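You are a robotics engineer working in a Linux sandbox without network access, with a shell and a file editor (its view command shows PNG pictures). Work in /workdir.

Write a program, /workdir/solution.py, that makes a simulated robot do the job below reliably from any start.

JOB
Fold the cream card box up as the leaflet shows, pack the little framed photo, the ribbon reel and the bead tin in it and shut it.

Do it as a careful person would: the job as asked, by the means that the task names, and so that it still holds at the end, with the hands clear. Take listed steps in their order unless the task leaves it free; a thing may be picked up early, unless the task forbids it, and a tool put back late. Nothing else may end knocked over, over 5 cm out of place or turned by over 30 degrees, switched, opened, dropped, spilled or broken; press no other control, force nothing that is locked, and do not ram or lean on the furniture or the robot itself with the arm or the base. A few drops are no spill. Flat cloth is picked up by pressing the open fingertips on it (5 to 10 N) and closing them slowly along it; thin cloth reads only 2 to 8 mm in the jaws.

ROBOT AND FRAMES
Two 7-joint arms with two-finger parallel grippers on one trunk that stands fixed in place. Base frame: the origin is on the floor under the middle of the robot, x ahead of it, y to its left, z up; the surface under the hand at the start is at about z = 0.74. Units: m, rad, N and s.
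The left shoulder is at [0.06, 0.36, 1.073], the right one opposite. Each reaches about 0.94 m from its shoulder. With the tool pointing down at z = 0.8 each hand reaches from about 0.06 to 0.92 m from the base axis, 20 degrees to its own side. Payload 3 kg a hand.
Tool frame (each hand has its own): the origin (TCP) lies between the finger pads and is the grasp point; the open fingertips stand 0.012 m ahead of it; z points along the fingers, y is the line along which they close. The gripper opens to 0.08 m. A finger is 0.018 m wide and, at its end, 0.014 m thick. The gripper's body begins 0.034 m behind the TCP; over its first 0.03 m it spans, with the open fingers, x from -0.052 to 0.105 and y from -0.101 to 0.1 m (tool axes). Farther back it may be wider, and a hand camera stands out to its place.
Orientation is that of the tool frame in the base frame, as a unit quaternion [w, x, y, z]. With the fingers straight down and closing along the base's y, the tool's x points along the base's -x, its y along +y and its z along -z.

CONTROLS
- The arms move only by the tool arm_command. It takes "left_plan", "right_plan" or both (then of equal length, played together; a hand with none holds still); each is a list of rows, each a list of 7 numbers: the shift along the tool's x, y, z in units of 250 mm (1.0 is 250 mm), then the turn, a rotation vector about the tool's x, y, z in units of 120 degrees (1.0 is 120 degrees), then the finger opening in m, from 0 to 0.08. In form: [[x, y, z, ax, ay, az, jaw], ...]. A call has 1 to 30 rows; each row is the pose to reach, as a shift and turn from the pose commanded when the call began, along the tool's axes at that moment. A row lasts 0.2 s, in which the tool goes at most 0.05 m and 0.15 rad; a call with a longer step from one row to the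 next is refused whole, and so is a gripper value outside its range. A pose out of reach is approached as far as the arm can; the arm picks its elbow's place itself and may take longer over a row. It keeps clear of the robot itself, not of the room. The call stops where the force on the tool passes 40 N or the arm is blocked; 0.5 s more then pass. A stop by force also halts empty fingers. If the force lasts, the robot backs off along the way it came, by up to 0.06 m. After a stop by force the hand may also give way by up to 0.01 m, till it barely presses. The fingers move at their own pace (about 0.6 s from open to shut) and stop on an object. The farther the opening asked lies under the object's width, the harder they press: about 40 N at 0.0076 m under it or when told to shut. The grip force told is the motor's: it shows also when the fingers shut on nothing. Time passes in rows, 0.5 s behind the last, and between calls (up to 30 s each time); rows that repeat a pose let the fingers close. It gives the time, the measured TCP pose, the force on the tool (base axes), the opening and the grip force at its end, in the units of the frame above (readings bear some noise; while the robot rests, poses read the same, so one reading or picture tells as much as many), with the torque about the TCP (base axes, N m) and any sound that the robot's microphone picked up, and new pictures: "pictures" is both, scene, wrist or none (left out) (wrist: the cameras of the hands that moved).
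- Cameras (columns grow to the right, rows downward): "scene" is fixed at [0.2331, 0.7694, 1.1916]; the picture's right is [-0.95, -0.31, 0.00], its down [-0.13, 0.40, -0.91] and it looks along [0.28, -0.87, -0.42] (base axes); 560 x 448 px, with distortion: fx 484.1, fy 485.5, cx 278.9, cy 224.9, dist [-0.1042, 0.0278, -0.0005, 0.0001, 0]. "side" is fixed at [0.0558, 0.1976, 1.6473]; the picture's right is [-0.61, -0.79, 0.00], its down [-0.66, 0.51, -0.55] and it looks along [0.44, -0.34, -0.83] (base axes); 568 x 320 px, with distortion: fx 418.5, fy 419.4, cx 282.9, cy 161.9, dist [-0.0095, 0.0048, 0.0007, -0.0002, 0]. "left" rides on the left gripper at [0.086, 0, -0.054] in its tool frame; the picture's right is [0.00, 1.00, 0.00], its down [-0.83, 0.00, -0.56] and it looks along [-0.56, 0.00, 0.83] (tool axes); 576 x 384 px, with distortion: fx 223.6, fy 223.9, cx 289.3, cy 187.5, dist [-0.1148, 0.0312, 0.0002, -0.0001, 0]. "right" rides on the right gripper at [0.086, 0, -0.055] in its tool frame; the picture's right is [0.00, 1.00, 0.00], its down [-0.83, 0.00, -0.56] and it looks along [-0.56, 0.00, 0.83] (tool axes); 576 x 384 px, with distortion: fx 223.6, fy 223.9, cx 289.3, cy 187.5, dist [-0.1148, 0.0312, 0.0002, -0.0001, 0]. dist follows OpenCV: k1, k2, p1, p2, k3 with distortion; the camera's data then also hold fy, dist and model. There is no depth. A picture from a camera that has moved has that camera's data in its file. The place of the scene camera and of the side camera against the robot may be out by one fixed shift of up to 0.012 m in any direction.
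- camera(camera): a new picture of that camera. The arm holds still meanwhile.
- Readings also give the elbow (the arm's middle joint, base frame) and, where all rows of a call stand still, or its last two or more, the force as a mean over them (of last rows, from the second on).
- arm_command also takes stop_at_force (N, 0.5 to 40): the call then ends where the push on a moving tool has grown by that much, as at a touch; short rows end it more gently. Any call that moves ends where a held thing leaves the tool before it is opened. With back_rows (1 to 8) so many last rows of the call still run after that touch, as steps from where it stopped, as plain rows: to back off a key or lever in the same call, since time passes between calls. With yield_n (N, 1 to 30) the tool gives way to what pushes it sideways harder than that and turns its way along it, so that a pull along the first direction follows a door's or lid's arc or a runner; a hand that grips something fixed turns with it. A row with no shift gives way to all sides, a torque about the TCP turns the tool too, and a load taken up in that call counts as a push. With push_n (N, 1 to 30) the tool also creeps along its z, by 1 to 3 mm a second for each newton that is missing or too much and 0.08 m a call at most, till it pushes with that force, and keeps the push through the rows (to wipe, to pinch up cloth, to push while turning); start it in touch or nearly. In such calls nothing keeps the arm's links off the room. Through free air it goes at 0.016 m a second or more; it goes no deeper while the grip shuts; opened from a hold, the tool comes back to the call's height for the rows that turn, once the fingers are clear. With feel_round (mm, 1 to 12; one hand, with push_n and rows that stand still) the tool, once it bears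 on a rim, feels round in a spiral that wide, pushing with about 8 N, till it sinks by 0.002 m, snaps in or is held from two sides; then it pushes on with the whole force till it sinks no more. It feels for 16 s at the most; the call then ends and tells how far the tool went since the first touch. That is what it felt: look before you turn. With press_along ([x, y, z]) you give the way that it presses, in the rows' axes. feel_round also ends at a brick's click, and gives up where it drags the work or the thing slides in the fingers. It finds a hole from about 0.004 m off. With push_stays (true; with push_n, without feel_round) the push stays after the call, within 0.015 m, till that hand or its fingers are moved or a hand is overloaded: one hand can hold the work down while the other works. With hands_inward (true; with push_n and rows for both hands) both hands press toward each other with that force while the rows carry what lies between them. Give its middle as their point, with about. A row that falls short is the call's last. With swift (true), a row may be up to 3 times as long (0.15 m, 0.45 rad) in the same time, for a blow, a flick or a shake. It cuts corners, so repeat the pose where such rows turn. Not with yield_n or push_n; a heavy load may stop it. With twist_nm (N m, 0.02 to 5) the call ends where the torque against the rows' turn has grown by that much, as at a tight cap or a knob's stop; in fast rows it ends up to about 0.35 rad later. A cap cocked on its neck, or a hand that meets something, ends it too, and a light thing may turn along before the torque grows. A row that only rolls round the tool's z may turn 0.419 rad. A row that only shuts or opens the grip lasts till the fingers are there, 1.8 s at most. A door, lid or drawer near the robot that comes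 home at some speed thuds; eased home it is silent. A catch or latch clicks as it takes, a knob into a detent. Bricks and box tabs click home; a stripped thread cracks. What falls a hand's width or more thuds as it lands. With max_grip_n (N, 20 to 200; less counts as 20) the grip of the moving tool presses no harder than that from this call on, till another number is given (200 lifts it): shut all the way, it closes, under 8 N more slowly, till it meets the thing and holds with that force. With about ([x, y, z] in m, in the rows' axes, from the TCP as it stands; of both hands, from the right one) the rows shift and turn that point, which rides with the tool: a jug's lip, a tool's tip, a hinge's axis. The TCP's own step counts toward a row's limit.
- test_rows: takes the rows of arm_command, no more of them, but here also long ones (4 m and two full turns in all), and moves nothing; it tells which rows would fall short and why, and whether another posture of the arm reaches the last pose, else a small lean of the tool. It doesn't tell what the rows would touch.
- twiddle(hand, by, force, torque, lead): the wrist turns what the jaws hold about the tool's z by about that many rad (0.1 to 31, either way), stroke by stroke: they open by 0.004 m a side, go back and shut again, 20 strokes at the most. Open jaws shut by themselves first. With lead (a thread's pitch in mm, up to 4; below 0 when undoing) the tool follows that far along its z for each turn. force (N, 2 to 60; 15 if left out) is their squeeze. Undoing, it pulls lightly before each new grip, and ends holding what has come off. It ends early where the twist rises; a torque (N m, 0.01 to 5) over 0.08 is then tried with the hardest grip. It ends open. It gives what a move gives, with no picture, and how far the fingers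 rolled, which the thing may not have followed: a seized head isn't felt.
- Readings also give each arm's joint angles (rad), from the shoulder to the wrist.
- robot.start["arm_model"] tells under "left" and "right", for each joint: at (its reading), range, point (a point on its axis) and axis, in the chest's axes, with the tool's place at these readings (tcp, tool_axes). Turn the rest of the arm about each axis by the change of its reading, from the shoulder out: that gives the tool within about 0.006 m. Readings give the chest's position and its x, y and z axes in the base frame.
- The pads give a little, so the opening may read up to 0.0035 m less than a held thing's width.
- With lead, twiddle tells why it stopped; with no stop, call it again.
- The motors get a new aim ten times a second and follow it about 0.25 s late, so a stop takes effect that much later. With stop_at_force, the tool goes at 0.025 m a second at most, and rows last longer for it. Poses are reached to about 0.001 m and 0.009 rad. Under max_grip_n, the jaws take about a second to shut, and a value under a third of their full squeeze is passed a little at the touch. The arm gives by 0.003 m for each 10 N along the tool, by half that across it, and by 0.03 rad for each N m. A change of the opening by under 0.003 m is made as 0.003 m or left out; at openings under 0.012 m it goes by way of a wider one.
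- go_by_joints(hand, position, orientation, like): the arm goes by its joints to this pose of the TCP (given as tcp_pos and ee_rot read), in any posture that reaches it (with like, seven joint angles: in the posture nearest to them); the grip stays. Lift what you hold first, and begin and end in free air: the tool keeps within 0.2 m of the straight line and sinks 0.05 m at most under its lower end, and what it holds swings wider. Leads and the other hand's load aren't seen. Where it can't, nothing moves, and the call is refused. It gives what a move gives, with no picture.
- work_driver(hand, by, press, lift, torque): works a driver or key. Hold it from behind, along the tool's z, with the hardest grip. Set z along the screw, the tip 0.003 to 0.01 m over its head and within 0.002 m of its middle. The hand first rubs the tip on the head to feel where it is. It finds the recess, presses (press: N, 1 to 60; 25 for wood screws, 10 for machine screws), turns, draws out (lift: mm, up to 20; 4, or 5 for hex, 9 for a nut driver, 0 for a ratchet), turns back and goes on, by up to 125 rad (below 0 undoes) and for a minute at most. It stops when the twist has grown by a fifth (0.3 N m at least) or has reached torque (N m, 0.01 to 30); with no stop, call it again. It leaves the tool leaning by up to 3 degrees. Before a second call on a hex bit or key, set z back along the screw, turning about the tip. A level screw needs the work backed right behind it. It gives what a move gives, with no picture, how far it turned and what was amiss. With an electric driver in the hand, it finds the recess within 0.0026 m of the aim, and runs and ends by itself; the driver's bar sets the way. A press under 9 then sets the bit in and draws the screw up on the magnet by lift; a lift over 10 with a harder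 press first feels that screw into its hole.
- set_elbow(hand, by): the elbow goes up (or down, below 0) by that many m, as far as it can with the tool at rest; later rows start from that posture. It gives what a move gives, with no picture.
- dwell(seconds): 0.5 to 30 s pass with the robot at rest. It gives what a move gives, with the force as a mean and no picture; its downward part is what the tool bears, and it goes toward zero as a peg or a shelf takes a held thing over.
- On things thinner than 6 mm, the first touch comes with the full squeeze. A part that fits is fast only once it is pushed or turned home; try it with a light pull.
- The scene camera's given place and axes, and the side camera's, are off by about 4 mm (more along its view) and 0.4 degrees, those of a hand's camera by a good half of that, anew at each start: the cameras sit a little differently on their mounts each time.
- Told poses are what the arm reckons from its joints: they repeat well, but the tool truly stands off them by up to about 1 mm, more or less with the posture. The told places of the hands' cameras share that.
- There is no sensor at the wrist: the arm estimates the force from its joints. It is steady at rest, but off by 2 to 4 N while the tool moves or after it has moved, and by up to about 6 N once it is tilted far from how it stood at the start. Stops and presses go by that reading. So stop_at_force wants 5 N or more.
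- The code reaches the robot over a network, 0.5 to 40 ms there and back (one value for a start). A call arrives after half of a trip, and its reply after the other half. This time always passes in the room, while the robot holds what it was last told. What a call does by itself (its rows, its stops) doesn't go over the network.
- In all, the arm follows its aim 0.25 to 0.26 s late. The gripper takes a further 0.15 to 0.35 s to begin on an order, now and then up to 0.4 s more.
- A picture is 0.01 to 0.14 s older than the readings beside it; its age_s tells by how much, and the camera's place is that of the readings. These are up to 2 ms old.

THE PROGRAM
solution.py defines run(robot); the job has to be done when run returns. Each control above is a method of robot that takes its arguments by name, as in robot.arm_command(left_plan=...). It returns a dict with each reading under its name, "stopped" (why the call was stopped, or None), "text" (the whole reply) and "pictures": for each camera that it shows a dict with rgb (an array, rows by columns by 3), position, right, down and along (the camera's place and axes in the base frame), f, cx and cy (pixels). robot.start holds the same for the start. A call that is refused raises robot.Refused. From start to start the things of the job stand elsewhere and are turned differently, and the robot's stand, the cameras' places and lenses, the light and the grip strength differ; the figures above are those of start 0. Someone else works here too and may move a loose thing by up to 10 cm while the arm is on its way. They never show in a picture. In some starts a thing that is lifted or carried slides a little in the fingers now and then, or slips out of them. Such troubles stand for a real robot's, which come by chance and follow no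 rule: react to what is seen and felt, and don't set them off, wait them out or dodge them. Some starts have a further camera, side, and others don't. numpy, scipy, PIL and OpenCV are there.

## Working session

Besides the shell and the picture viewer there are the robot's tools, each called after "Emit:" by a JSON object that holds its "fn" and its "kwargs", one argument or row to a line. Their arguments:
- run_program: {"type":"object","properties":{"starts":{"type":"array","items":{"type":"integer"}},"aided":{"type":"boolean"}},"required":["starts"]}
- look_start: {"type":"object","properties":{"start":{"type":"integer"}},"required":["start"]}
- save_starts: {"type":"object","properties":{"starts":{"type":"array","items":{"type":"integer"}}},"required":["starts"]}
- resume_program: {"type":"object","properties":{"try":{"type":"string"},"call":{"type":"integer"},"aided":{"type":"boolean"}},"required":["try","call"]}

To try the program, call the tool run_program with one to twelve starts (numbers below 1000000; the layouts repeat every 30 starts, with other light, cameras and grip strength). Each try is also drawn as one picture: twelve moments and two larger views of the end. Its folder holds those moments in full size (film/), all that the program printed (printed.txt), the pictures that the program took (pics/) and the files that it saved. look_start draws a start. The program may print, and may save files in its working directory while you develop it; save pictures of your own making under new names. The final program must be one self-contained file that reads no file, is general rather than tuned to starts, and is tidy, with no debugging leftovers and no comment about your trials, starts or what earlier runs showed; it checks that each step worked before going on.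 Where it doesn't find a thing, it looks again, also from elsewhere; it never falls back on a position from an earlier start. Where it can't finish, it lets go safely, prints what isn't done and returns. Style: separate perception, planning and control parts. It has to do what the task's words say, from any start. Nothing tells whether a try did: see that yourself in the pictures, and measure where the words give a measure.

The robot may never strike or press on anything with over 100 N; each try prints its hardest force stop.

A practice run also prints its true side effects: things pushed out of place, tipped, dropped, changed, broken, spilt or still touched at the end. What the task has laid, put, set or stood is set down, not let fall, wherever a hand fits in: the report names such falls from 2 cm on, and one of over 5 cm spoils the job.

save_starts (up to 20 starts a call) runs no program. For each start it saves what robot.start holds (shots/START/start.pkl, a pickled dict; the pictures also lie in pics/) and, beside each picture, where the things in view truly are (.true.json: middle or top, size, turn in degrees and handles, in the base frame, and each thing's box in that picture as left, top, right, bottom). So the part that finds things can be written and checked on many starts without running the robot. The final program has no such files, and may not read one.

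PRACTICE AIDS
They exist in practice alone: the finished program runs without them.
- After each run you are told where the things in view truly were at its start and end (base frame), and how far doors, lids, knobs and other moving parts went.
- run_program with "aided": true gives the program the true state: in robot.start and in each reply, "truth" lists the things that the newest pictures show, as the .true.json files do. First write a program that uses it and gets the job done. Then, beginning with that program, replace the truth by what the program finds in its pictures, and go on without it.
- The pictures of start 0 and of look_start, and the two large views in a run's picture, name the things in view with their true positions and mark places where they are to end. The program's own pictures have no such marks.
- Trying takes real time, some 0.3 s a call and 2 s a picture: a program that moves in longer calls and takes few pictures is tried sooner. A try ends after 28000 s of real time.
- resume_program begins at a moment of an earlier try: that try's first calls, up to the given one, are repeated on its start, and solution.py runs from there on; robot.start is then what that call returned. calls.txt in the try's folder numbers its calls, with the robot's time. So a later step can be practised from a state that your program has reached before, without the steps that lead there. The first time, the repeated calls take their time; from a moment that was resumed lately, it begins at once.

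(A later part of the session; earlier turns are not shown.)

View /workdir/runs/024_start5/pics/067_scene.png

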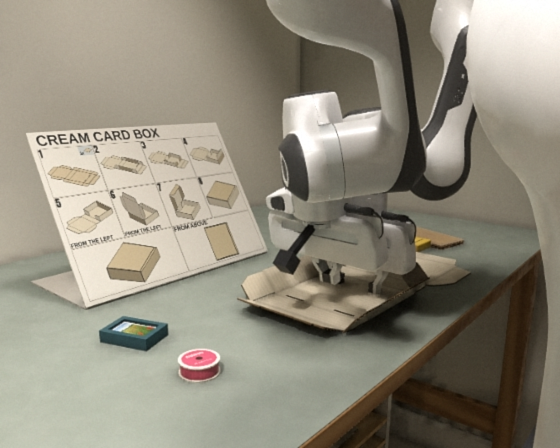

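View /workdir/out/l1.png

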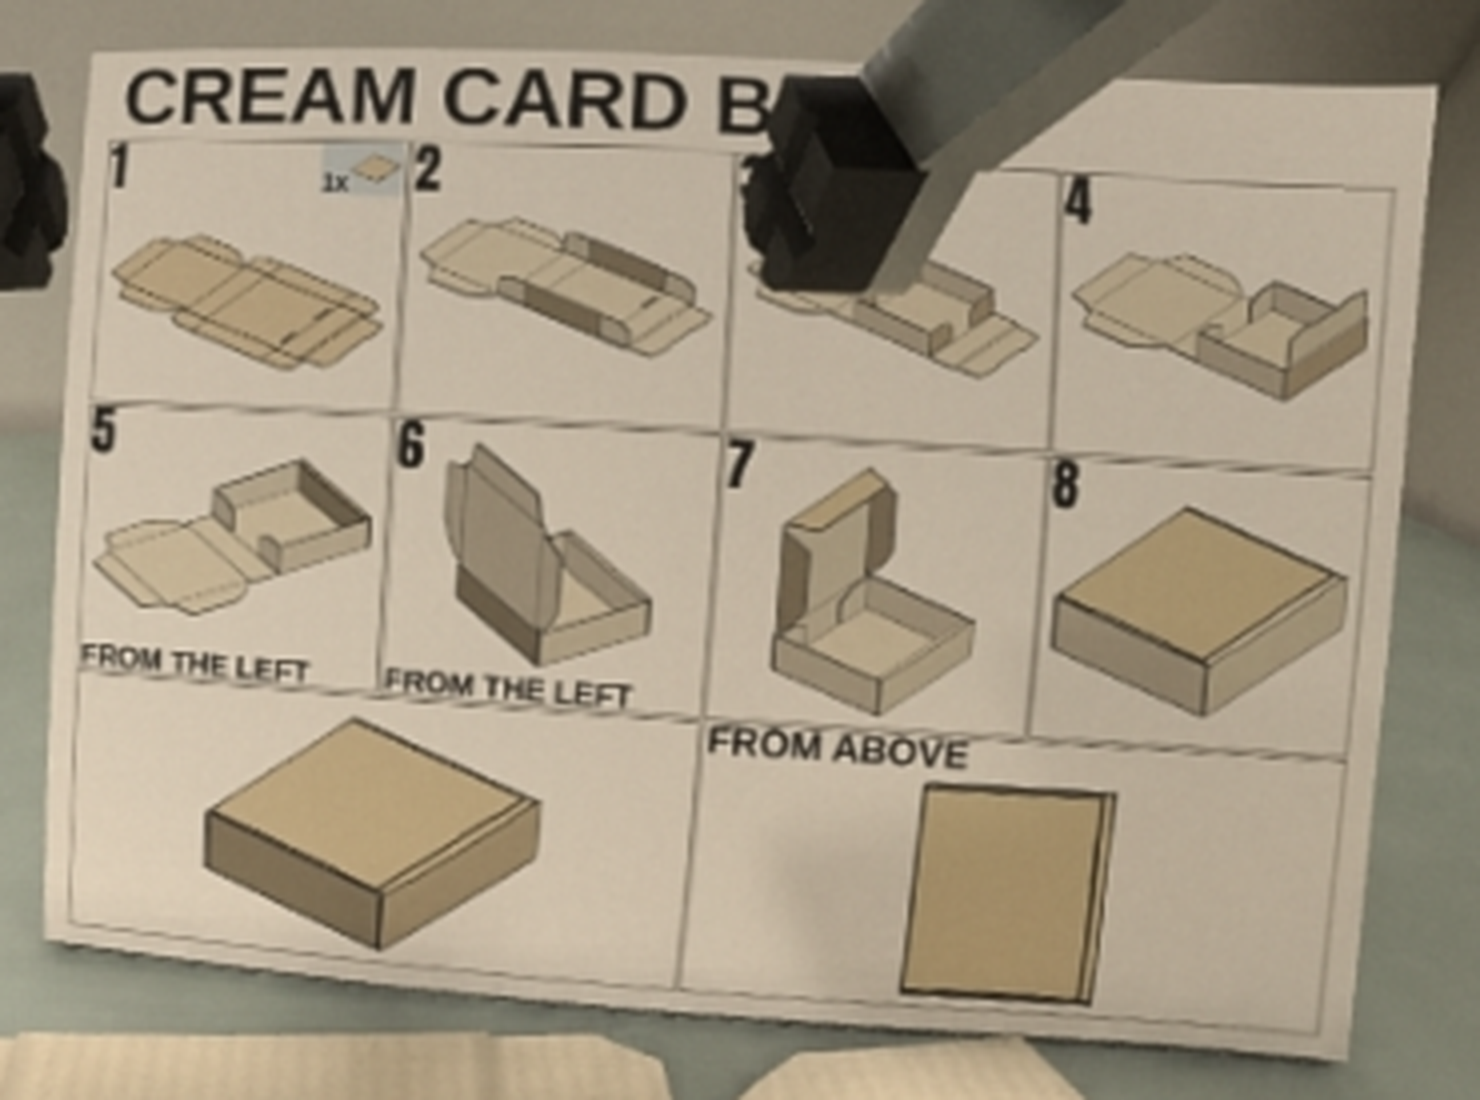

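```bash
cd /workdir; ls runs/024_start5 runs/024_start5/film runs/024_start5/pics; cat runs/024_start5/printed.txt | cut -c1-220; cat dev/common.py dev/mont.py; python3 -c "
import json;d=json.load(open('shots/5/pics/000_scene.true.json'));print(json.dumps(d)[:5000])" 2>/dev/null || ls shots/5 shots/5/pics
```

```text
runs/024_start5:
calls.txt
film
film.png
pics
printed.txt
solution.py

runs/024_start5/film:
00_0s.png
01_18s.png
02_31s.png
03_51s.png
04_63s.png
05_80s.png
06_94s.png
07_114s.png
08_128s.png
09_154s.png
10_165s.png
11_174s.png

runs/024_start5/pics:
000_left.json
000_left.png
000_right.json
000_right.png
000_scene.json
000_scene.png
000_side.json
000_side.png
067_scene.json
067_scene.png
078_scene.json
078_scene.png
083_scene.json
083_scene.png
085_left.json
085_left.png
085_scene.json
085_scene.png
088_scene.json
088_scene.png
089_side.json
089_side.png
  hold [-4.3  4.4 34. ]
   ! 3 left hand out of reach, approached as far as the arm can: row 17 (row 17: the arm would meet the other arm; short by 0.011 m and 0.0 rad)
  edge 0.6 [44.  1.] [-5.7  1.   2.7]
[8] lift [16.4 42.1]: Rs=66.7 | box ([0.513, -0.013, 0.741], -178.0, 0) | [0.3939 0.0268 0.7942] F [-6.3 -0.7  6.1] w 0.0
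[10] folded: Rs=94.4 RBe=3.3 | box ([0.513, -0.013, 0.741], -178.0, 0) | [0.3642 0.0381 0.8029] F [ 0.2 -0.4  1. ] w 0.0
  edge 0.9 [44.4  1.9] [ 6.5 -0.6  0.6]
[15] lift [16.5 42.8]: Rs=92.8 Ls=66.6 RBe=3.7 | box ([0.512, -0.014, 0.741], -177.0, 0) | [0.6273 0.0375 0.7949] F [5.2 1.1 4.2] w 0.0
[17] folded: Rs=91.9 Ls=58.4 RBe=3.7 | box ([0.512, -0.014, 0.741], -177.0, 0) | [0.6562 0.0506 0.8025] F [ 1.  -0.9 -0.5] w 0.0
  hold [-1.2 -1.3 19.4]
   ! 21 stopped in row 3 (right hand): the force on the tool passed its limit at 40 N (the readings are from after the stop); the commanded pose is now the measured one
[21] ear: Rs=45.0 RFe=-1.5 RBe=1.0 F=0.6 | box ([0.541, -0.022, 0.742], 175.0, 0) | [0.4013 0.0928 0.7711] F [ 1.7 -0.8 -0.3] w 0.0
[22] ear off: Rs=47.8 RBe=1.0 | box ([0.577, -0.059, 0.742], 173.0, 0)
[24] ear: Ls=52.2 LFe=1.2 RBe=1.0 | box ([0.519, -0.094, 0.741], 178.0, 0) | [ 0.6509 -0.0183  0.7776] F [-0.2 -1.   1.7] w 0.0
[25] ear off: Rs=47.8 Ls=52.3 LFe=1.2 RBe=1.0 | box ([0.517, -0.092, 0.741], 178.0, 0)
  hold [-0.7  2.9 18.1]
[29] ear: Rs=56.6 Ls=52.3 LFe=1.2 RBe=155.4 | box ([0.518, -0.092, 0.742], 179.0, 0) | [ 0.4433 -0.1405  0.7839] F [-0.6 -0.8 -0.3] w 0.0
[30] ear off: Rs=50.6 Ls=52.3 LFe=1.2 RBe=80.2 | box ([0.518, -0.092, 0.742], 179.0, 0)
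[32] ear: Ls=55.6 LFe=1.2 RBe=80.2 LBe=157.7 | box ([0.518, -0.093, 0.741], 178.0, 0) | [ 0.5905 -0.1441  0.7816] F [-0.5  0.3  0.9] w 0.0
[33] ear off: Rs=50.6 Ls=50.3 LFe=1.2 LBe=81.1 | box ([0.518, -0.093, 0.742], 178.0, 0)
  hold [-0.5 -0.8 25.2]
  edge 0.9 [46.4  1.3] [1.5 7.9 2.1]
[41] lift [19.  45.3]: Rs=50.6 Ls=50.3 LFe=1.2 RBe=80.2 LBe=81.1 T=48.8 I=16.8 | box ([0.517, -0.093, 0.741], 178.0, 0) | [0.5226 0.0649 0.7973] F [-1.6  7.7  9.9] w 0.0
[42] off: Rs=50.6 Ls=50.3 LFe=1.1 RBe=80.2 LBe=81.1 F=0.7 T=19.4 I=1.9 | box ([0.517, -0.093, 0.741], 178.0, 0)
[44] c32: Rs=50.6 Ls=50.3 LFe=1.2 RBe=80.2 LBe=81.1 F=0.7 T=20.9 I=1.8 | box ([0.517, -0.093, 0.741], 178.0, 0) | [0.5219 0.046  0.813 ] F [ 0.5 -1.  -0.1] w 0.0
[45] c90: Rs=50.6 Ls=50.3 LFe=1.2 RBe=80.2 LBe=81.1 F=0.7 T=20.9 I=1.8 | box ([0.517, -0.093, 0.741], 178.0, 0) | [ 0.5191 -0.0278  0.8246] F [-0.4 -0.6  2.5] w 0.0
[46] b95: Rs=50.6 Ls=50.3 LFe=1.2 RBe=80.2 LBe=81.1 F=0.7 T=20.9 I=1.8 | box ([0.517, -0.093, 0.741], 178.0, 0) | [ 0.5196 -0.055   0.8047] F [0.5 7.2 2.5] w 0.0
[47] b135: Rs=50.6 Ls=50.3 LFe=1.2 RBe=80.2 LBe=81.1 F=0.7 T=20.9 I=1.8 | box ([0.517, -0.093, 0.741], 178.0, 0) | [ 0.5195 -0.0509  0.7857] F [-1.2  8.2 10.1] w 0.0
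   ! 48 left hand out of reach, approached as far as the arm can: row 4 (row 4: the arm would meet the other arm; short by 0.006 m and 0.0 rad)
[48] rest: Rs=50.6 Ls=50.3 LFe=1.2 RBe=80.2 LBe=81.1 F=0.7 T=20.9 I=1.8 | box ([0.517, -0.093, 0.741], 178.0, 0) | [ 0.5179 -0.0534  0.7986] F [-0.4  6.7 -6.1] w 0.0
   ! 49 left hand out of reach, approached as far as the arm can: row 1 (row 1: the arm would meet the other arm; short by 0.03 m and 0.0 rad)
   ! 50 left hand out of reach, approached as far as the arm can: row 1 (row 1: the arm would meet the other arm; short by 0.034 m and 0.0 rad)
   ! 51 stopped in row 3 (right hand): the force on the tool passed its limit at 40 N (the readings are from after the stop) (hand on the other arm); the commanded pose is now the measured one
  hold [-1.4 -0.2 16.3]
   ! 54 stopped in row 25 (left hand): the force on the tool passed its limit at 40 N (the readings are from after the stop); the commanded pose is now the measured one
[55] f90: LFe=1.1 RBe=76.9 F=-0.9 T=15.2 I=1.3 | box ([0.516, -0.093, 0.742], 178.0, 0) | [0.5195 0.0042 0.8323] F [0.1 0.1 0.5] w 0.04
[56] b120: Rs=51.0 LFe=1.1 F=-0.9 T=15.2 I=1.3 | box ([0.516, -0.093, 0.742], 178.0, 0) | [ 0.518  -0.0293  0.7879] F [-0.2  0.1  0.1] w 0.04
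[57] down: Rs=51.0 LFe=1.1 F=-0.9 T=15.2 I=1.3 | box ([0.516, -0.093, 0.742], 178.0, 0) | [ 0.518  -0.0334  0.7575] F [-0.5  0.   1.6] w 0.04
[58] 30: Ls=50.3 LFe=1.1 F=-0.9 T=15.2 I=1.3 | box ([0.516, -0.093, 0.742], 178.0, 0) | [ 0.5182 -0.0304  0.7574] F [ 0.  -1.5  0.9] w 0.03
[59] 20: Rs=51.0 LFe=1.1 F=-0.9 T=15.2 I=1.3 | box ([0.516, -0.093, 0.742], 178.0, 0) | [ 0.5181 -0.0253  0.7574] F [-1.2 -0.3  0.8] w 0.02
[60] 14: Ls=50.3 LFe=1.1 F=-0.9 T=15.2 I=1.3 | box ([0.516, -0.093, 0.742], 178.0, 0) | [ 0.5188 -0.022   0.7574] F [ 0.8 -1.3  1.9] w 0.014
angles: [-0.161, 0.464, 0.222, 2.48, -0.454, 0.229, -1.047]
right_elbow: [0.2741, -0.376, 1.32]
left joints allow a turn about the tool's z of: [4.887, -2.094]
chest position: [-0.0, -0.0001, 1.0729]
chest axes: [[1.0, 0.0, 0.0], [0.0, 1.0, 0.0], [0.0, 0.0, 1.0]]
stops so far: 3, the hardest at 40 N
[61] shut: Ls=50.3 LFe=1.1 F=-0.9 T=15.2 I=1.3 | box ([0.516, -0.093, 0.742], 178.0, 0) | [ 0.5188 -0.0208  0.7575] F [ 0.6 -1.1  0.1] w 0.004
angles: [-0.161, 0.464, 0.222, 2.48, -0.454, 0.229, -1.047]
right_elbow: [0.2741, -0.376, 1.32]
left joints allow a turn about the tool's z of: [4.887, -2.094]
chest position: [-0.0, -0.0001, 1.0729]
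chest axes: [[1.0, 0.0, 0.0], [0.0, 1.0, 0.0], [0.0, 0.0, 1.0]]
stops so far: 3, the hardest at 40 N
[62] open: Ls=50.3 LFe=1.1 F=-0.9 T=15.2 I=1.3 | box ([0.516, -0.093, 0.742], 178.0, 0) | [ 0.5188 -0.0208  0.7575] F [ 0.6 -1.   0. ] w 0.03
[63] up: Rs=51.0 LFe=1.1 F=-0.8 T=15.2 I=1.3 | box ([0.516, -0.093, 0.742], 178.0, 0) | [ 0.5182 -0.0203  0.8216] F [-0.3 -1.1  0.9] w 0.03
[66] end: LFe=1.1 F=-0.8 T=15.2 I=1.3 | box ([0.516, -0.093, 0.742], 178.0, 0)
[67] end: LFe=1.1 F=-0.8 T=15.2 I=1.3 | box ([0.516, -0.093, 0.742], 178.0, 0)
import json,glob,pickle,numpy as np,cv2
def truth(s):
    T={}
    for f in glob.glob(f'/workdir/shots/{s}/pics/*.true.json'):
        for t in json.load(open(f))['things']: T.setdefault(t['name'],t)
    return T
def loadpic(png):
    c=json.load(open(png[:-4]+'.json'))
    c={k:(np.array(v) if isinstance(v,list) else v) for k,v in c.items()}
    c['rgb']=cv2.imread(png)[:,:,::-1].copy()
    return c
def proj(c,P):
    d=P-c['position']; z=d@c['along']; x=d@c['right']/z; y=d@c['down']/z
    k1,k2,p1,p2,k3=c['dist']; r2=x*x+y*y; g=1+k1*r2+k2*r2*r2
    xd=x*g+2*p1*x*y+p2*(r2+2*x*x); yd=y*g+p1*(r2+2*y*y)+2*p2*x*y
    return np.stack([c['f']*xd+c['cx'],c['fy']*yd+c['cy']],-1)
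import sys, glob
from PIL import Image, ImageDraw
def mont(files, out, cols=3, w=None, labels=None):
    ims=[Image.open(f).convert('RGB') for f in files]
    if w: ims=[i.resize((w,int(i.height*w/i.width)),Image.LANCZOS) for i in ims]
    W=max(i.width for i in ims);H=max(i.height for i in ims)
    rows=(len(ims)+cols-1)//cols
    M=Image.new('RGB',(W*cols,H*rows))
    d=ImageDraw.Draw(M)
    for k,i in enumerate(ims):
        M.paste(i,((k%cols)*W,(k//cols)*H))
        d.text(((k%cols)*W+3,(k//cols)*H+3),labels[k] if labels else files[k][-28:],fill=(255,255,0))
    M.save(out)
if __name__=='__main__':
    out=sys.argv[1];cols=int(sys.argv[2]);w=int(sys.argv[3])
    mont(sys.argv[4:],out,cols,w or None)
{"time_s": 0.0, "things": [{"name": "cream card box", "centre": [0.512, -0.013, 0.741], "size": [0.173, 0.153, 0.003], "yaw": -177.0, "tilt": 0, "foot_top_z": [0.74, 0.743], "box": [243, 284, 392, 342]}, {"name": "little framed photo", "centre": [0.645, 0.23, 0.748], "size": [0.054, 0.074, 0.017], "yaw": -71.0, "tilt": 0, "foot_top_z": [0.74, 0.757], "box": [99, 316, 168, 352]}, {"name": "cream card box inside", "top": [0.512, -0.014, 0.743], "size": [0.146, 0.116], "yaw": -177.0}, {"name": "ribbon reel", "centre": [0.509, 0.235, 0.749], "size": [0.05, 0.05, 0.018], "yaw": -103.0, "tilt": 0, "foot_top_z": [0.74, 0.758], "box": [178, 348, 220, 383]}, {"name": "bead tin", "centre": [0.553, -0.365, 0.749], "size": [0.062, 0.042, 0.018], "yaw": -85.0, "tilt": 0, "foot_top_z": [0.74, 0.758], "box": [386, 242, 415, 260]}, {"name": "cream card box lid", "centre": [0.521, -0.206, 0.741], "moves": "turns", "axis": [-1.0, -0.05, 0.0], "pivot": [0.518, -0.134, 0.741], "now": 0.0, "shut_open": [90.0, 0.0], "box": [318, 258, 434, 298]}, {"name": "cream card box right lid wing", "centre":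 [0.422, -0.213, 0.741], "handles": [[0.411, -0.224, 0.741]], "moves": "turns", "axis": [-0.05, 1.0, 0.0], "pivot": [0.439, -0.21, 0.741], "now": 0.0, "shut_open": [90.0, 0.0], "box": [403, 275, 449, 298]}, {"name": "cream card box back wall", "centre": [0.516, -0.112, 0.741], "moves": "turns", "axis": [-1.0, -0.05, 0.0], "pivot": [0.515, -0.089, 0.741], "now": -0.0, "shut_open": [90.0, 0.0], "box": [300, 276, 404, 307]}, {"name": "cream card box lid flap", "centre": [0.525, -0.295, 0.741], "handles": [[0.526, -0.306, 0.741]], "moves": "turns", "axis": [-1.0, -0.05, 0.0], "pivot": [0.524, -0.277, 0.741], "now": 0.0, "shut_open": [90.0, 0.0], "box": [357, 256, 432, 274]}, {"name": "cream card box right back ear", "centre": [0.408, -0.117, 0.741], "handles": [[0.413, -0.135, 0.741]], "moves": "turns", "axis": [-1.0, -0.05, 0.0], "pivot": [0.406, -0.091, 0.741], "now": 0.0, "shut_open": [90.0, 0.0], "box": [393, 296, 425, 313]}, {"name": "cream card box left front ear", "centre": [0.616, 0.094, 0.741], "handles": [[0.605, 0.116, 0.741]], "moves": "turns", "axis": [1.0, 0.05, 0.0], "pivot": [0.618, 0.066, 0.741], "now": -0.0, "shut_open": [90.0, 0.0], "box": [201, 304, 243, 324]}, {"name": "cream card box inner wall", "centre": [0.504, 0.138, 0.741], "handles": [[0.504, 0.152, 0.741]], "moves": "turns", "axis": [1.0, 0.05, 0.0], "pivot": [0.506, 0.116, 0.741], "now": 0.0, "shut_open": [90.0, 0.0], "box": [202, 323, 320, 369]}, {"name": "cream card box left lid wing", "centre": [0.62, -0.204, 0.741], "handles": [[0.633, -0.213, 0.741]], "moves": "turns", "axis": [0.05, -1.0, 0.0], "pivot": [0.603, -0.202, 0.741], "now": 0.0, "shut_open": [90.0, 0.0], "box": [313, 258, 352, 277]}, {"name": "cream card box wall top", "centre": [0.506, 0.112, 0.741], "moves": "turns", "axis": [1.0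, 0.05, 0.0], "pivot": [0.506, 0.109, 0.741], "now": -0.0, "shut_open": [90.0, 0.0], "box": [222, 321, 322, 356]}, {"name": "cream card box front wall", "centre": [0.507, 0.086, 0.741], "moves": "turns", "axis": [1.0, 0.05, 0.0], "pivot": [0.508, 0.064, 0.741], "now": -0.0, "shut_open": [90.0, 0.0], "box": [222, 311, 343, 355]}, {"name": "cream card box left back ear", "centre": [0.625, -0.106, 0.741], "handles": [[0.617, -0.126, 0.741]], "moves": "turns", "axis": [-1.0, -0.05, 0.0], "pivot": [0.625, -0.081, 0.741], "now": 0.0, "shut_open": [90.0, 0.0], "box": [280, 273, 314, 284]}]}
```

```bash
cd /workdir; python3 -c "
from PIL import Image
a=Image.open('runs/024_start5/pics/067_scene.png').crop((220,150,480,350)).resize((1040,800),Image.LANCZOS); a.save('out/m1.png')"; python3 dev/mont.py out/m2.png 3 520 runs/024_start5/film/0[1-9]*.png
```

```text
(no output)
```

View /workdir/out/m1.png

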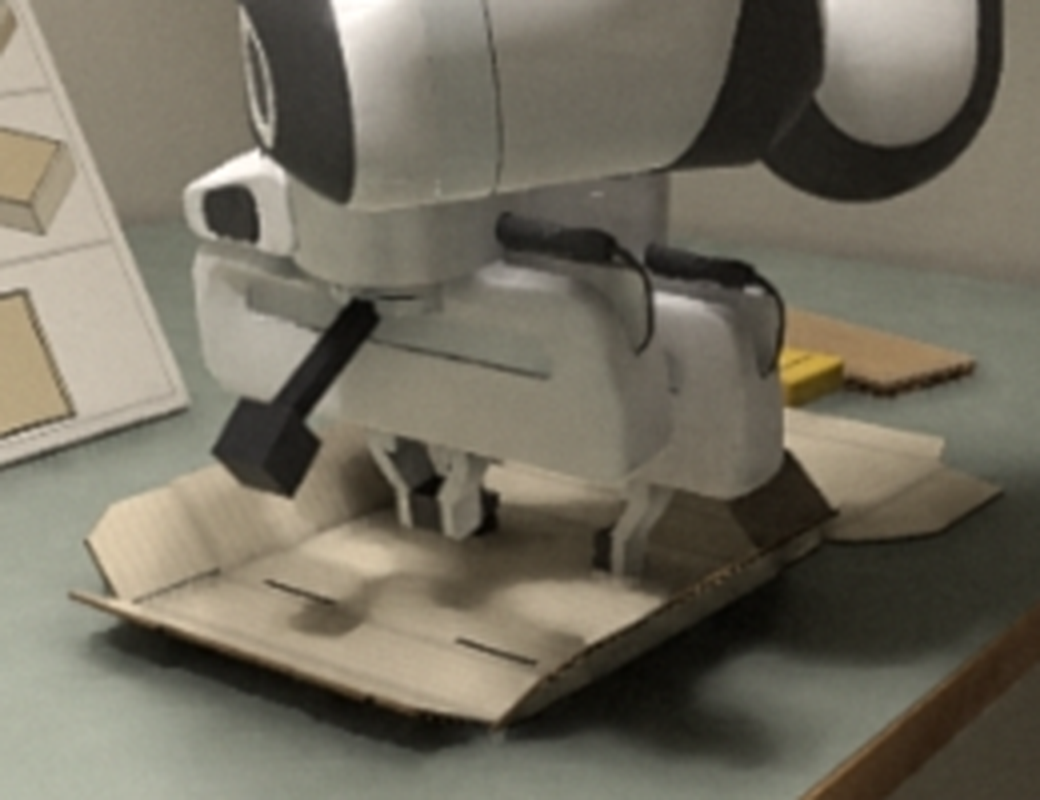

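View /workdir/out/m2.png

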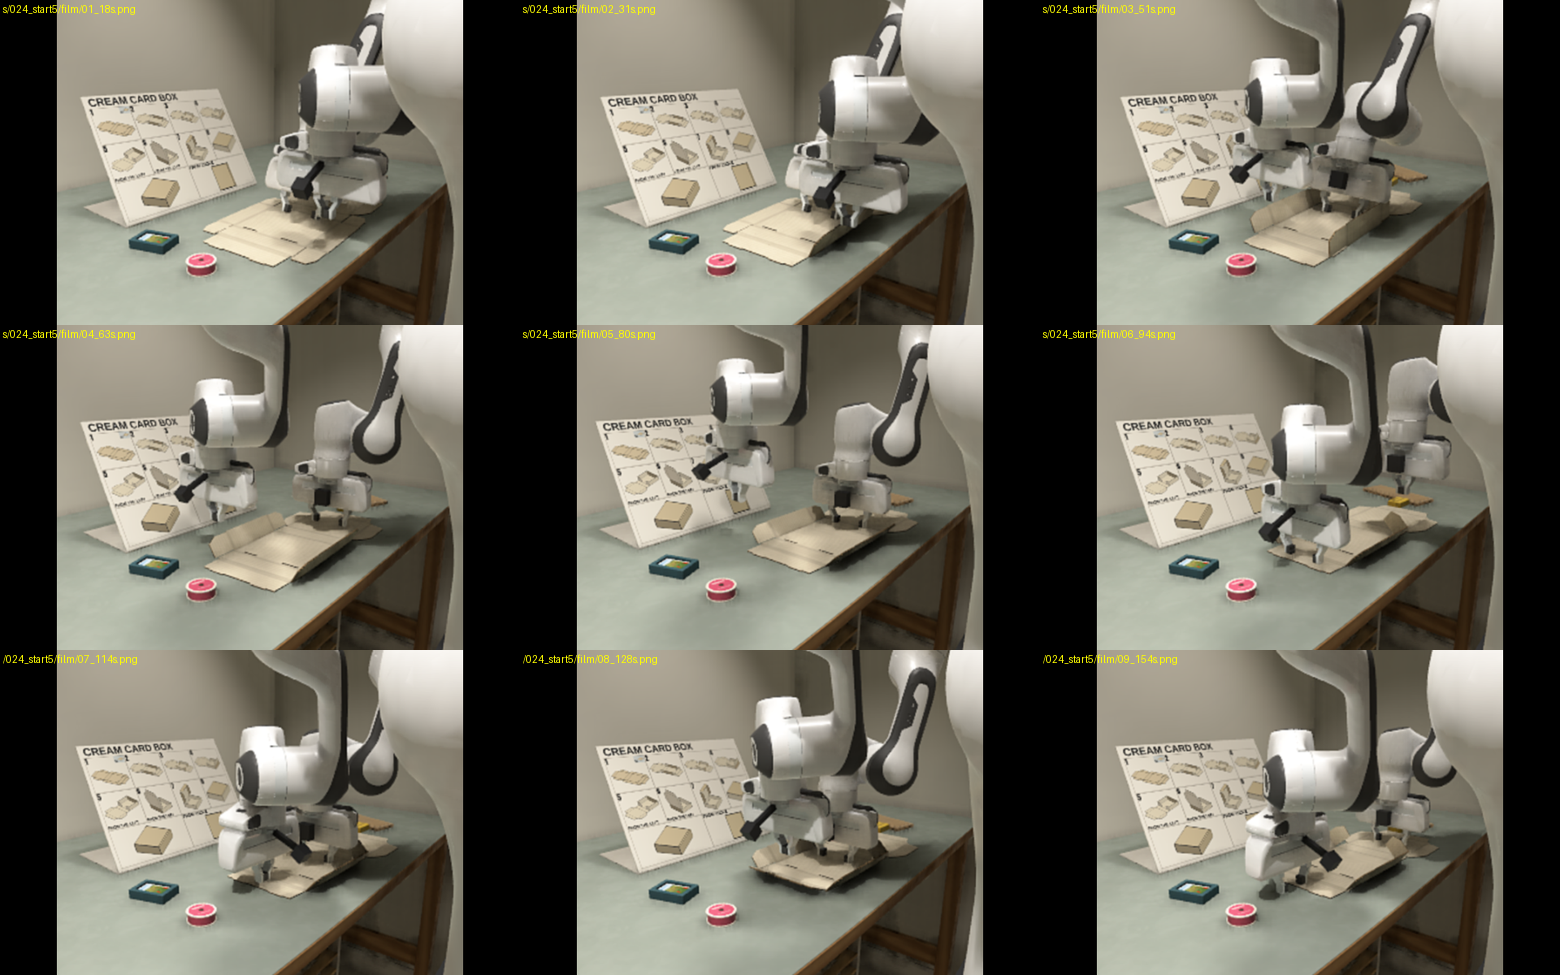

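```bash
cd /workdir; grep -hE "(Rs|Ls)=1[3-9][0-9]" runs/*/printed.txt | cut -c1-200 | head -30; echo; grep -lE "(Rs|Ls)=1[3-9][0-9]" runs/*/printed.txt; grep -E "Fe=-|Be=-" runs/*/printed.txt | cut -c1-170 | head -40
```

```text
runs/004_start9/printed.txt:[3] touch: Rs=0 Ls=0 RFe=-0 LFe=-0 RBe=0 LBe=0 F=-0 B=0 L=-0 Rw=-0 Lw=0 | box ([0.62, 0.025, 0.741], 179.0, 0) | [ 0.6389 -0.0456  0.757 ] F [
runs/004_start9/printed.txt:[4] hold: Rs=0 Ls=0 RFe=-0 LFe=0 RBe=0 LBe=0 F=-0 B=0 L=-0 Rw=-0 Lw=0 | box ([0.62, 0.025, 0.741], 179.0, 0) | [ 0.6394 -0.0449  0.7566] F [-2
runs/004_start9/printed.txt:[5] above: Rs=0 Ls=0 RFe=-0 RBe=0 LBe=0 F=-0 T=-0 B=0 L=-0 Rw=-0 Lw=0 | box ([0.621, 0.025, 0.741], 179.0, 0) | [0.4704 0.0775 0.7616] F [ 0.3
runs/004_start9/printed.txt:[6] touch: Rs=0 Ls=0 RFe=-0 RBe=0 LBe=0 F=-0 T=-0 B=0 L=-0 Rw=-0 Lw=0 | box ([0.621, 0.025, 0.741], 179.0, 0) | [0.4708 0.0776 0.7524] F [ 1.2
runs/004_start9/printed.txt:[7] up: Rs=0 Ls=0 RFe=-0 RBe=0 LBe=0 F=-0 T=-0 B=0 L=-0 Rw=-0 Lw=0 | box ([0.621, 0.025, 0.741], 179.0, 0) | [0.4708 0.0776 0.7525] F [ 0.9 -0
runs/004_start9/printed.txt:[8] x143: Rs=0 Ls=0 RFe=-0 RBe=0 LBe=0 F=-0 T=-0 B=0 L=-0 Rw=-0 Lw=0 | box ([0.621, 0.026, 0.741], 179.0, 0) | [0.4775 0.0778 0.7528] F [ 0.3 
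runs/004_start9/printed.txt:[9] x141: Rs=0 Ls=0 RFe=-0 RBe=0 LBe=0 F=-0 T=-0 I=-0 B=0 L=-0 Lw=0 | box ([0.621, 0.026, 0.741], 179.0, 0) | [0.4795 0.0774 0.7534] F [-0.4 -
runs/004_start9/printed.txt:[10] x140: Rs=0 Ls=0 RFe=-0 RBe=0 LBe=0 F=-0 T=-0 I=-0 B=0 L=-0 Lw=0 | box ([0.621, 0.026, 0.741], 179.0, 0) | [0.4804 0.0775 0.7528] F [-1.  
runs/004_start9/printed.txt:[11] x139: Rs=0 Ls=0 RFe=-0 RBe=0 LBe=0 F=-0 T=-0 I=-0 B=0 L=-0 Lw=0 | box ([0.621, 0.026, 0.741], 179.0, 0) | [0.4806 0.0774 0.7528] F [-3.5 
runs/004_start9/printed.txt:[12] x138: Rs=0 Ls=0 RFe=-0 RBe=0 LBe=0 F=-0 T=-0 I=-0 B=0 L=-0 Lw=0 | box ([0.621, 0.026, 0.741], 179.0, 0) | [0.4812 0.0777 0.7525] F [-5.1 
runs/004_start9/printed.txt:[13] a5: Rs=3 Ls=0 RFe=-0 RBe=0 LBe=0 F=-0 T=-0 I=-0 B=1 L=-0 Lw=0 | box ([0.621, 0.026, 0.742], 179.0, 1) | [0.4813 0.0778 0.7562] F [-3.1  0
runs/004_start9/printed.txt:[14] a10: Rs=1 Ls=0 RFe=-0 RBe=1 LBe=1 F=-0 T=-0 I=-0 B=0 L=-0 Lw=0 | box ([0.622, 0.026, 0.741], 179.0, 0) | [0.4844 0.0773 0.7612] F [-1.  -
runs/004_start9/printed.txt:[15] a20: Rs=1 Ls=0 RFe=-0 RBe=1 LBe=1 F=-0 T=-0 I=-0 B=0 L=-0 Lw=0 | box ([0.622, 0.026, 0.741], 179.0, 0) | [0.4856 0.0778 0.7694] F [-1.  -
runs/004_start9/printed.txt:[16] a30: Rs=1 Ls=0 RFe=-0 RBe=1 LBe=1 F=-0 T=-0 I=-0 B=0 L=-0 Lw=0 | box ([0.622, 0.026, 0.741], 179.0, 0) | [0.4894 0.0775 0.7754] F [-0.4 -
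runs/005_start9/printed.txt:[3] touch: Rs=0 Ls=0 RFe=-0 RBe=0 LBe=0 F=-0 T=-0 B=0 L=-0 Rw=-0 Lw=0 | box ([0.62, 0.025, 0.741], 179.0, 0) | [ 0.6191 -0.0453  0.757 ] F [ 1
runs/005_start9/printed.txt:[4] hold: Rs=0 Ls=0 RFe=-0 RBe=0 LBe=0 F=-0 T=-0 B=0 L=-0 Rw=-0 Lw=0 | box ([0.621, 0.025, 0.741], 179.0, 0) | [ 0.6197 -0.0444  0.7563] F [-6
runs/005_start9/printed.txt:[5] above: Rs=0 Ls=0 RFe=-0 RBe=0 LBe=0 F=-0 T=-0 B=0 L=-0 Rw=-0 Lw=0 | box ([0.621, 0.026, 0.741], 179.0, 0) | [0.4707 0.0671 0.7588] F [-0.4
runs/005_start9/printed.txt:[6] touch: Rs=0 Ls=0 RFe=-0 RBe=0 LBe=0 F=-0 T=-0 B=0 L=-0 Rw=-0 Lw=-0 | box ([0.621, 0.026, 0.741], 179.0, 0) | [0.4704 0.0676 0.7524] F [0.6
runs/005_start9/printed.txt:[7] up: Rs=0 Ls=0 RFe=-0 RBe=0 LBe=0 F=-0 T=-0 B=0 L=-0 Rw=-0 Lw=-0 | box ([0.621, 0.026, 0.741], 179.0, 0) | [0.4705 0.0675 0.7526] F [0.6 0.
runs/005_start9/printed.txt:[8] edge: Rs=0 Ls=0 RFe=-0 RBe=0 LBe=0 F=0 T=-0 B=0 L=-0 Rw=-0 Lw=-0 | box ([0.621, 0.026, 0.741], 179.0, 0) | [0.4725 0.0678 0.7522] F [ 0.6 
runs/005_start9/printed.txt:[9] press: Rs=0 Ls=0 RFe=-0 RBe=0 LBe=0 F=0 T=-0 B=0 L=-0 Rw=-0 Lw=-0 | box ([0.621, 0.026, 0.741], 179.0, 0) | [0.4749 0.0673 0.7525] F [ 1. 
runs/005_start9/printed.txt:[10] arc: Rs=0 Ls=0 RFe=-0 RBe=0 LBe=0 F=0 T=-0 B=0 L=-0 Rw=0 Lw=-0 | box ([0.621, 0.026, 0.741], 179.0, 0) | [0.4782 0.0673 0.7694] F [ 0.1 -
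runs/005_start9/printed.txt:[11] arc: Rs=0 Ls=0 RFe=-0 RBe=0 LBe=0 F=0 T=-0 B=0 L=-0 Rw=0 Lw=0 | box ([0.621, 0.026, 0.741], 179.0, 0) | [0.4835 0.0666 0.7795] F [-0.1 -1
runs/005_start9/printed.txt:[12] arc: Rs=0 Ls=0 RFe=-0 RBe=0 LBe=0 F=0 T=-0 B=0 L=-0 Rw=0 Lw=0 | box ([0.621, 0.026, 0.741], 179.0, 0) | [0.4909 0.0672 0.7875] F [-0.8 -1
runs/005_start9/printed.txt:[13] off: Rs=0 Ls=0 RFe=-0 RBe=0 LBe=0 F=0 T=-0 B=0 L=-0 Rw=0 Lw=0 | box ([0.621, 0.026, 0.741], 179.0, 0) | [0.4609 0.0678 0.7879] F [ 0.5 -0
runs/005_start9/printed.txt:[14] later: Rs=0 Ls=0 RFe=-0 RBe=0 LBe=0 F=0 T=-0 B=0 L=-0 Rw=0 Lw=-0 | box ([0.621, 0.026, 0.741], 179.0, 0)
runs/024_start5/printed.txt:[21] ear: Rs=45.0 RFe=-1.5 RBe=1.0 F=0.6 | box ([0.541, -0.022, 0.742], 175.0, 0) | [0.4013 0.0928 0.7711] F [ 1.7 -0.8 -0.3] w 0.0
```

```bash
cd /workdir; for r in 01[2-9] 02[0-3]; do grep -HE "s=(8[5-9]|9[0-9]|1[0-9][0-9])" runs/${r}_*/printed.txt | sed 's/runs\///; s/_start[0-9]*\/printed.txt//' | cut -c1-190; done | head -50; grep -n "peaks\|side(" runs/02[0-3]*/solution.py | grep -v "def \|for pk\|not peaks" | head -20
```

```text
runs/021_start5/solution.py:161:        j.fold(j.F,(s*86.5,-55,0),(s,0,0),j.out(j.F),45.5,peaks)
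runs/021_start5/solution.py:218:    j.side(j.near); j.side(-j.near)
runs/022_start29/solution.py:161:        j.fold(j.F,(s*86.5,-55,0),(s,0,0),j.out(j.F),45.5,peaks)
runs/023_start29/solution.py:161:        j.fold(j.F,(s*86.5,-55,0),(s,0,0),j.out(j.F),45.5,peaks)
```

```bash
cd /workdir; ls -la runs/01[2-9]*/ runs/02[0-3]*/ | grep -E "runs|printed" | paste - - | awk '{print $1,$6}'; for r in 016 017 018 019 020; do echo == $r; cut -c1-170 runs/${r}_*/printed.txt | head -14; done
```

```text
runs/012_start5/: 1471
runs/013_start5/: 2182
runs/014_start5/: 471
runs/015_start5/: 3174
runs/016_start5/: 1059
runs/017_start5/: 2812
runs/018_start5/: 2151
runs/019_start5/: 2757
runs/020_start29/: 1140
runs/021_start5/: 2537
runs/022_start29/: 2574
runs/023_start29/: 1866
== 016
[4] hold:  | box ([0.512, -0.013, 0.741], -177.0, 0) | [ 0.5149 -0.0628  0.757 ] F [-8.5 -3.2 27.5] w 0.0699
pad 2.5 4 z0 0.7 [50.3  1.5] [44.8  2.9] [ 7.1 -0.4  0.1] -> [40.3 12.5] [-0.6 -0.2  1.1]  [ 0.512 -0.012] -177.0
pad 2.5 6 z0 0.9 [50.1  1.8] [44.6  2.9] [ 7.6 -0.5 -0.1] -> [42.6 12.4] [10.1  0.6 -1.7] Ls=14.1 [ 0.511 -0.012] -177.0
pad 6 4 z0 1.3 [50.3  2.3] [44.7  3.8] [ 7.6 -2.8  0. ] -> [40.7 12.5] [-0.7 -0.4  1.8]  [ 0.511 -0.012] -177.0
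outer 0 3 z0 0.8 [49.8  1.8] [45.1  2.5] [6.1 0.4 0.6] -> [44.  12.1] [ 6.4 -1.9 -2.3] Ls=13.2 [ 0.512 -0.012] -177.0
outer 0 5 z0 0.9 [49.4  2. ] [43.9  3.2] [10.3 -2.   0. ] -> [42.3 12. ] [ 8.1 -1.  -1.4] Ls=13.3 [ 0.511 -0.012] -176.0
outer -2 4 z0 0.5 [50.1  1.9] [45.8  3.4] [ 8.6 -1.8  0.6] -> [44.  12.4] [ 7.5 -0.2 -2.5] Ls=13.9 [ 0.511 -0.011] -176.0
outer 2 4 z0 1.2 [49.6  1.8] [45.1  2.7] [10.1 -2.4  1.3] -> [43.7 12.2] [ 8.4  0.9 -3.5] Ls=13.7 [ 0.511 -0.011] -176.0
pad 2.5 4 z0 0.9 [50.3  1.5] [45.1  2.7] [ 7.9 -0.7  1.2] -> [43.7 12.9] [ 7.3 -0.2 -0.3] Ls=14.8 [ 0.511 -0.012] -176.0
== 017
edge 0.6000000000000001 [44.   0.8] [-5.8  0.7  2.2]
[10] a20 [40.  14.9]:  | box ([0.513, -0.012, 0.741], -177.0, 0) | [0.3698 0.0344 0.7669] F [ 0.1 -0.5  0.1] w 0.0
[11] a40 [32.  27.6]:  | box ([0.513, -0.012, 0.741], -177.0, 0) | [0.3778 0.0348 0.7796] F [-0.5 -0.4  0.2] w 0.0
[12] a60 [21.6 37.1]:  | box ([0.513, -0.012, 0.741], -177.0, 0) | [0.3883 0.035  0.7891] F [-0.1 -0.9  1.2] w 0.0
[13] a80 [ 7.9 42.4]:  | box ([0.513, -0.012, 0.741], -177.0, 0) | [0.4019 0.036  0.7944] F [-0.3  0.4  0.7] w 0.0
[14] off:  | box ([0.513, -0.012, 0.741], -177.0, 0)
[17] at:  | box ([0.513, -0.013, 0.741], -177.0, 0) | [ 0.4066 -0.019   0.7763] F [-0.2 -0.3  0.9] w 0.0499
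[18] grip:  | box ([0.513, -0.013, 0.741], -177.0, 0) | [ 0.4071 -0.0185  0.7761] F [0.9 0.9 0.4] w 0.0
[19] 90:  | box ([0.513, -0.013, 0.741], -177.0, 0) | [ 0.4265 -0.0173  0.7807] F [-0.4 -1.3  0.7] w 0.0
[20] max:  | box ([0.513, -0.013, 0.741], -177.0, 0) | [ 0.442  -0.0171  0.7781] F [-0.2 -1.5  1.7] w 0.0
[21] back:  | box ([0.513, -0.013, 0.741], -177.0, 0) | [ 0.4273 -0.0166  0.7808] F [0.4 0.  1.3] w 0.0
[22] open:  | box ([0.513, -0.013, 0.741], -177.0, 0) | [ 0.427  -0.0174  0.7811] F [-0.1  0.7  0.8] w 0.03
[23] up:  | box ([0.513, -0.013, 0.741], -177.0, 0) | [ 0.427  -0.0174  0.8425] F [-0.5 -1.3  0.2] w 0.03
edge 0.8999999999999999 [45.   2.7] [7.6 1.3 0.3]
== 018
edge 0.6000000000000001 [44.3  2.1] [ 8.9 -0.8  0.1]
[10] a20 [41.4 14.8]: Ls=17.2 | box ([0.511, -0.012, 0.742], -177.0, 0) | [0.6496 0.0516 0.7669] F [ 8.6  2.3 -2.6] w 0.0
[11] a40 [34.9 28.2]: Ls=36.9 | box ([0.511, -0.012, 0.741], -177.0, 0) | [0.6432 0.0511 0.7803] F [ 6.   1.3 -0.5] w 0.0
[12] a60 [24.2 38.3]: Ls=55.8 | box ([0.511, -0.012, 0.741], -177.0, 0) | [0.6325 0.0504 0.7904] F [6.7 2.  3.8] w 0.0
[13] a80 [11.  44.8]: Ls=74.8 | box ([0.511, -0.012, 0.741], -177.0, 0) | [0.6193 0.0497 0.7969] F [4.7 2.1 4.2] w 0.0
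[14] off: Ls=34.7 | box ([0.511, -0.012, 0.741], -177.0, 0)
at 90 87.6 u=2.8 z=33.5 Fu=3.3 Fz=-0.1
   -15 76.5 u=11.3 z=32.3 Fu=1.0 Fz=0.4
   -30 64.2 u=20.5 z=28.6 Fu=1.3 Fz=0.6
   rest 43.3 u=60.3 z=25.4 Fu=0.2 Fz=-0.1
   rest+5 43.3 u=60.3 z=25.4 Fu=-0.0 Fz=0.0
at 90 88.5 u=3.0 z=33.1 Fu=3.5 Fz=-2.6
   -15 76.7 u=11.7 z=31.7 Fu=0.4 Fz=-1.0
   -30 64.9 u=20.6 z=28.8 Fu=0.7 Fz=1.5
== 019
  edge 0.8 [43.9  1. ] [-4.9  0.9  2.5]
[8] lift [ 8.6 44.9]: Rs=73.9 | box ([0.514, -0.013, 0.741], -178.0, 0) | [0.4012 0.037  0.7969] F [-5.6  0.5  4.5] w 0.0
[10] folded: Rs=59.0 | box ([0.514, -0.013, 0.741], -178.0, 0) | [0.3646 0.0345 0.8039] F [-0.4 -0.4  0.1] w 0.0
   ! 11 stopped in row 8 (right hand): the force on the tool passed its limit at 40 N (the readings are from after the stop); the commanded pose is now the measured one
   ! 14 left hand out of reach, approached as far as the arm can: row 1 (row 1: the arm would meet the other arm; short by 0.033 m and 0.0 rad)
   ! 15 left hand out of reach, approached as far as the arm can: row 2 (row 2: the arm would meet the other arm; short by 0.003 m and 0.0 rad)
   ! 16 left hand out of reach, approached as far as the arm can: row 1 (row 1: the arm would meet the other arm; short by 0.012 m and 0.0 rad)
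   ! 17 left hand out of reach, approached as far as the arm can: row 2 (row 2: the arm would meet the other arm; short by 0.004 m and 0.0 rad)
  edge 48.4 [-247.1   51.4] [0.4 0.3 0.6]
[18] lift [-282.8   89.7]: Rs=58.9 LBe=0.9 F=0.9 | box ([0.514, -0.013, 0.741], -178.0, 0) | [0.3289 0.0358 0.8417] F [-0.1 -0.7  1.5] w 0.0
   ! 19 left hand out of reach, approached as far as the arm can: row 3 (row 3: the arm would meet the other arm; short by 0.004 m and 0.0 rad)
[19] folded: Rs=58.9 LBe=0.9 F=0.9 | box ([0.514, -0.013, 0.741], -178.0, 0) | [0.3699 0.0375 0.7986] F [-0.3  0.1  1.3] w 0.0
[24] ear: Rs=55.1 RFe=159.8 F=0.8 Rw=0.7 Lw=1.5 | box ([0.518, -0.014, 0.741], -178.0, 0) | [0.4433 0.0335 0.7786] F [ 0.9 -0.3  0.6] w 0.0
[25] ear off: Rs=51.9 RFe=82.9 F=0.8 Rw=0.7 Lw=1.4 | box ([0.518, -0.014, 0.742], -178.0, 0)
== 020
left hand would fall short: row 24, 25, 26, 27, 28, 29, 30 (row 24: the arm would meet the other arm; short by 0.005 m and 0.0 rad; no clear posture reaches the last pose
dict_keys(['stopped', 'text', 'left hand would fall short', 'truth', 'pictures'])
a [60, 90, 100, 100, 80, 90, 80, 40, 60, 50, 20] [0.2029, -0.2959, 1.3589] [0.1571, 0.3462, 1.3836]
R20 [0, 60, 80, 80, 80, 40, 40, 30, 0, 0, 0] [0.203, -0.3161, 1.3631] [0.1571, 0.346, 1.3841]
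R20L20 [0, 0, 10, 10, 0, 10, 10, 0, 0, 0, 0] [0.203, -0.3161, 1.3631] [0.162, 0.3509, 1.3828]
R40L40 [0, 0, 0, 0, 0, 0, 0, 0, 0, 0, 0] [0.218, -0.3421, 1.358] [0.1811, 0.3598, 1.3759]
R20,Lcam-x [0, 60, 80, 80, 80, 50, 50, 30, 0, 0, 0] [0.2038, -0.317, 1.3628] [0.1568, 0.346, 1.3838]
R20,Lcam-x,+80 [10, 70, 130, 130, 80, 90, 80, 10, 0, 0, 0] [0.2038, -0.317, 1.3628] [0.104, 0.357, 1.3971]
cam-x both [60, 100, 110, 100, 80, 90, 80, 50, 60, 60, 30] [0.195, -0.284, 1.3602] [0.157, 0.346, 1.3851]
cam+x both [50, 80, 100, 90, 80, 90, 80, 50, 60, 60, 30] [0.2141, -0.3131, 1.3572] [0.156, 0.346, 1.3851]
```

```bash
cd /workdir; cut -c1-190 runs/018_*/printed.txt | tail -22; echo; cut -c1-190 runs/019_*/printed.txt | tail -9;  cut -c1-190 runs/021_*/printed.txt | head -24
```

```text
   rest+5 51.6 u=52.4 z=37.5 Fu=-1.3 Fz=1.4
at 120 119.0 u=-13.2 z=30.3 Fu=5.0 Fz=-0.1
   -15 105.9 u=-6.4 z=33.2 Fu=2.1 Fz=1.0
   -30 89.7 u=2.7 z=33.7 Fu=1.8 Fz=2.6
   rest 63.0 u=49.7 z=40.3 Fu=0.3 Fz=-0.2
   rest+5 63.0 u=49.8 z=40.3 Fu=0.3 Fz=-0.2
at 150 140.1 u=-22.7 z=22.8 Fu=7.9 Fz=6.3
   -15 134.5 u=-20.3 z=25.7 Fu=2.9 Fz=1.2
   -30 120.2 u=-14.0 z=30.4 Fu=1.9 Fz=2.2
   rest 76.4 u=40.9 z=48.1 Fu=-0.9 Fz=0.6
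   rest+5 76.4 u=40.9 z=48.1 Fu=-0.9 Fz=0.5
at 165 147.1 u=-25.3 z=19.4 Fu=6.4 Fz=15.5
   -15 154.5 u=-27.7 z=15.9 Fu=9.7 Fz=11.7
   -30 151.1 u=-26.3 z=18.3 Fu=3.4 Fz=4.8
   rest 88.4 u=26.5 z=53.2 Fu=1.4 Fz=1.1
   rest+5 88.4 u=26.5 z=53.2 Fu=1.4 Fz=1.2
at 165 154.5 u=-27.1 z=15.7 Fu=9.2 Fz=12.3
   held 10 154.6 u=-27.5 z=15.7 Fu=8.2 Fz=12.6
   -15 150.9 u=-26.1 z=18.1 Fu=6.4 Fz=2.8
   -30 140.7 u=-22.5 z=23.2 Fu=0.8 Fz=2.7
   rest 92.4 u=13.4 z=57.7 Fu=-0.4 Fz=-0.2
   rest+5 92.4 u=13.5 z=57.7 Fu=-0.4 Fz=-0.1

[27] ear: LBe=0.9 F=0.7 B=-0.8 L=0.6 Rw=0.7 Lw=1.4 | box ([0.517, -0.014, 0.742], -178.0, 0) | [0.6199 0.0393 0.7712] F [-0.2 -0.4  0.7] w 0.0
[28] ear off: LBe=0.9 F=0.7 B=-0.8 L=0.6 Rw=0.7 Lw=1.4 | box ([0.517, -0.014, 0.742], -178.0, 0)
   ! 33 stopped in row 13 (left hand): the force on the tool passed its limit at 40 N (the readings are from after the stop); the commanded pose is now the measured one
[33] ear: Rs=66.0 RFe=82.5 LFe=0.7 RBe=81.0 Rw=0.7 | box ([0.532, 0.011, 0.742], -180.0, 0) | [ 0.4494 -0.0804  0.7837] F [-1.2  0.3 -0.7] w 0.0
[34] ear off: Rs=59.2 RFe=82.4 LFe=0.7 RBe=48.6 Rw=0.7 | box ([0.535, 0.018, 0.742], 180.0, 0)
[36] ear: Rs=59.1 RFe=82.4 LFe=0.7 Lw=1.4 | box ([0.529, 0.019, 0.742], 179.0, 0) | [ 0.6389 -0.0329  0.7706] F [-1.3 -0.8  0.2] w 0.0
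[37] ear off: Rs=59.1 RFe=82.4 LFe=0.7 Lw=1.4 | box ([0.529, 0.019, 0.742], 179.0, 0)
[40] end: RFe=82.4 LFe=0.7 RBe=48.5 Rw=0.7 Lw=1.4 | box ([0.529, 0.019, 0.742], 179.0, 0)
[41] end: RFe=82.4 LFe=0.7 RBe=48.5 Rw=0.7 Lw=1.4 | box ([0.529, 0.019, 0.742], 179.0, 0)
  hold [-7.5 -2.5 21.3]
  edge 0.9 [43.8  1.5] [-5.8  1.2  2.5]
[8] lift [ 7.2 42.8]:  | box ([0.514, -0.013, 0.741], -178.0, 0) | [0.4025 0.0365 0.7948] F [ 0.2 -0.5  0.6] w 0.0
[10] folded:  | box ([0.514, -0.013, 0.741], -178.0, 0) | [0.3647 0.0353 0.8027] F [ 0.6 -0.2 -0.5] w 0.0
  edge 0.9 [43.9  2.9] [5.3 1.4 0.9]
[15] lift [ 7.  43.6]: Ls=5.6 | box ([0.512, -0.012, 0.741], -177.0, 0) | [0.6185 0.046  0.7956] F [ 0.3 -0.5  0.3] w 0.0
[17] folded: Ls=5.6 | box ([0.512, -0.012, 0.741], -177.0, 0) | [0.6567 0.047  0.8034] F [ 0.  -0.1  0.9] w 0.0
  hold [-9.3 -3.7 28. ]
   ! 22 stopped in row 3 (left hand): the force on the tool passed its limit at 40 N (the readings are from after the stop); the commanded pose is now the measured one
[22] ear:  | box ([0.516, -0.013, 0.742], -177.0, 0) | [0.3833 0.09   0.7558] F [0.  0.2 0.6] w 0.009
[23] ear off:  | box ([0.516, -0.013, 0.742], -177.0, 0)
[25] ear: Ls=5.1 | box ([0.508, -0.015, 0.742], -175.0, 0) | [0.6138 0.0441 0.7726] F [-1.6 -1.5  0.6] w 0.0
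[26] ear off: Ls=5.1 | box ([0.508, -0.015, 0.742], -175.0, 0)
  hold [-2.9  3.3 13.3]
solution.py:169: RuntimeWarning: invalid value encountered in divide
  mh=m*V(1,1,0); mh/=np.linalg.norm(mh)
Traceback (most recent call last):
  File "solution.py", line 222, in run
    for s in (1,-1): j.ear(j.Bk,s,1)
                     ~~~~~^^^^^^^^^^
```

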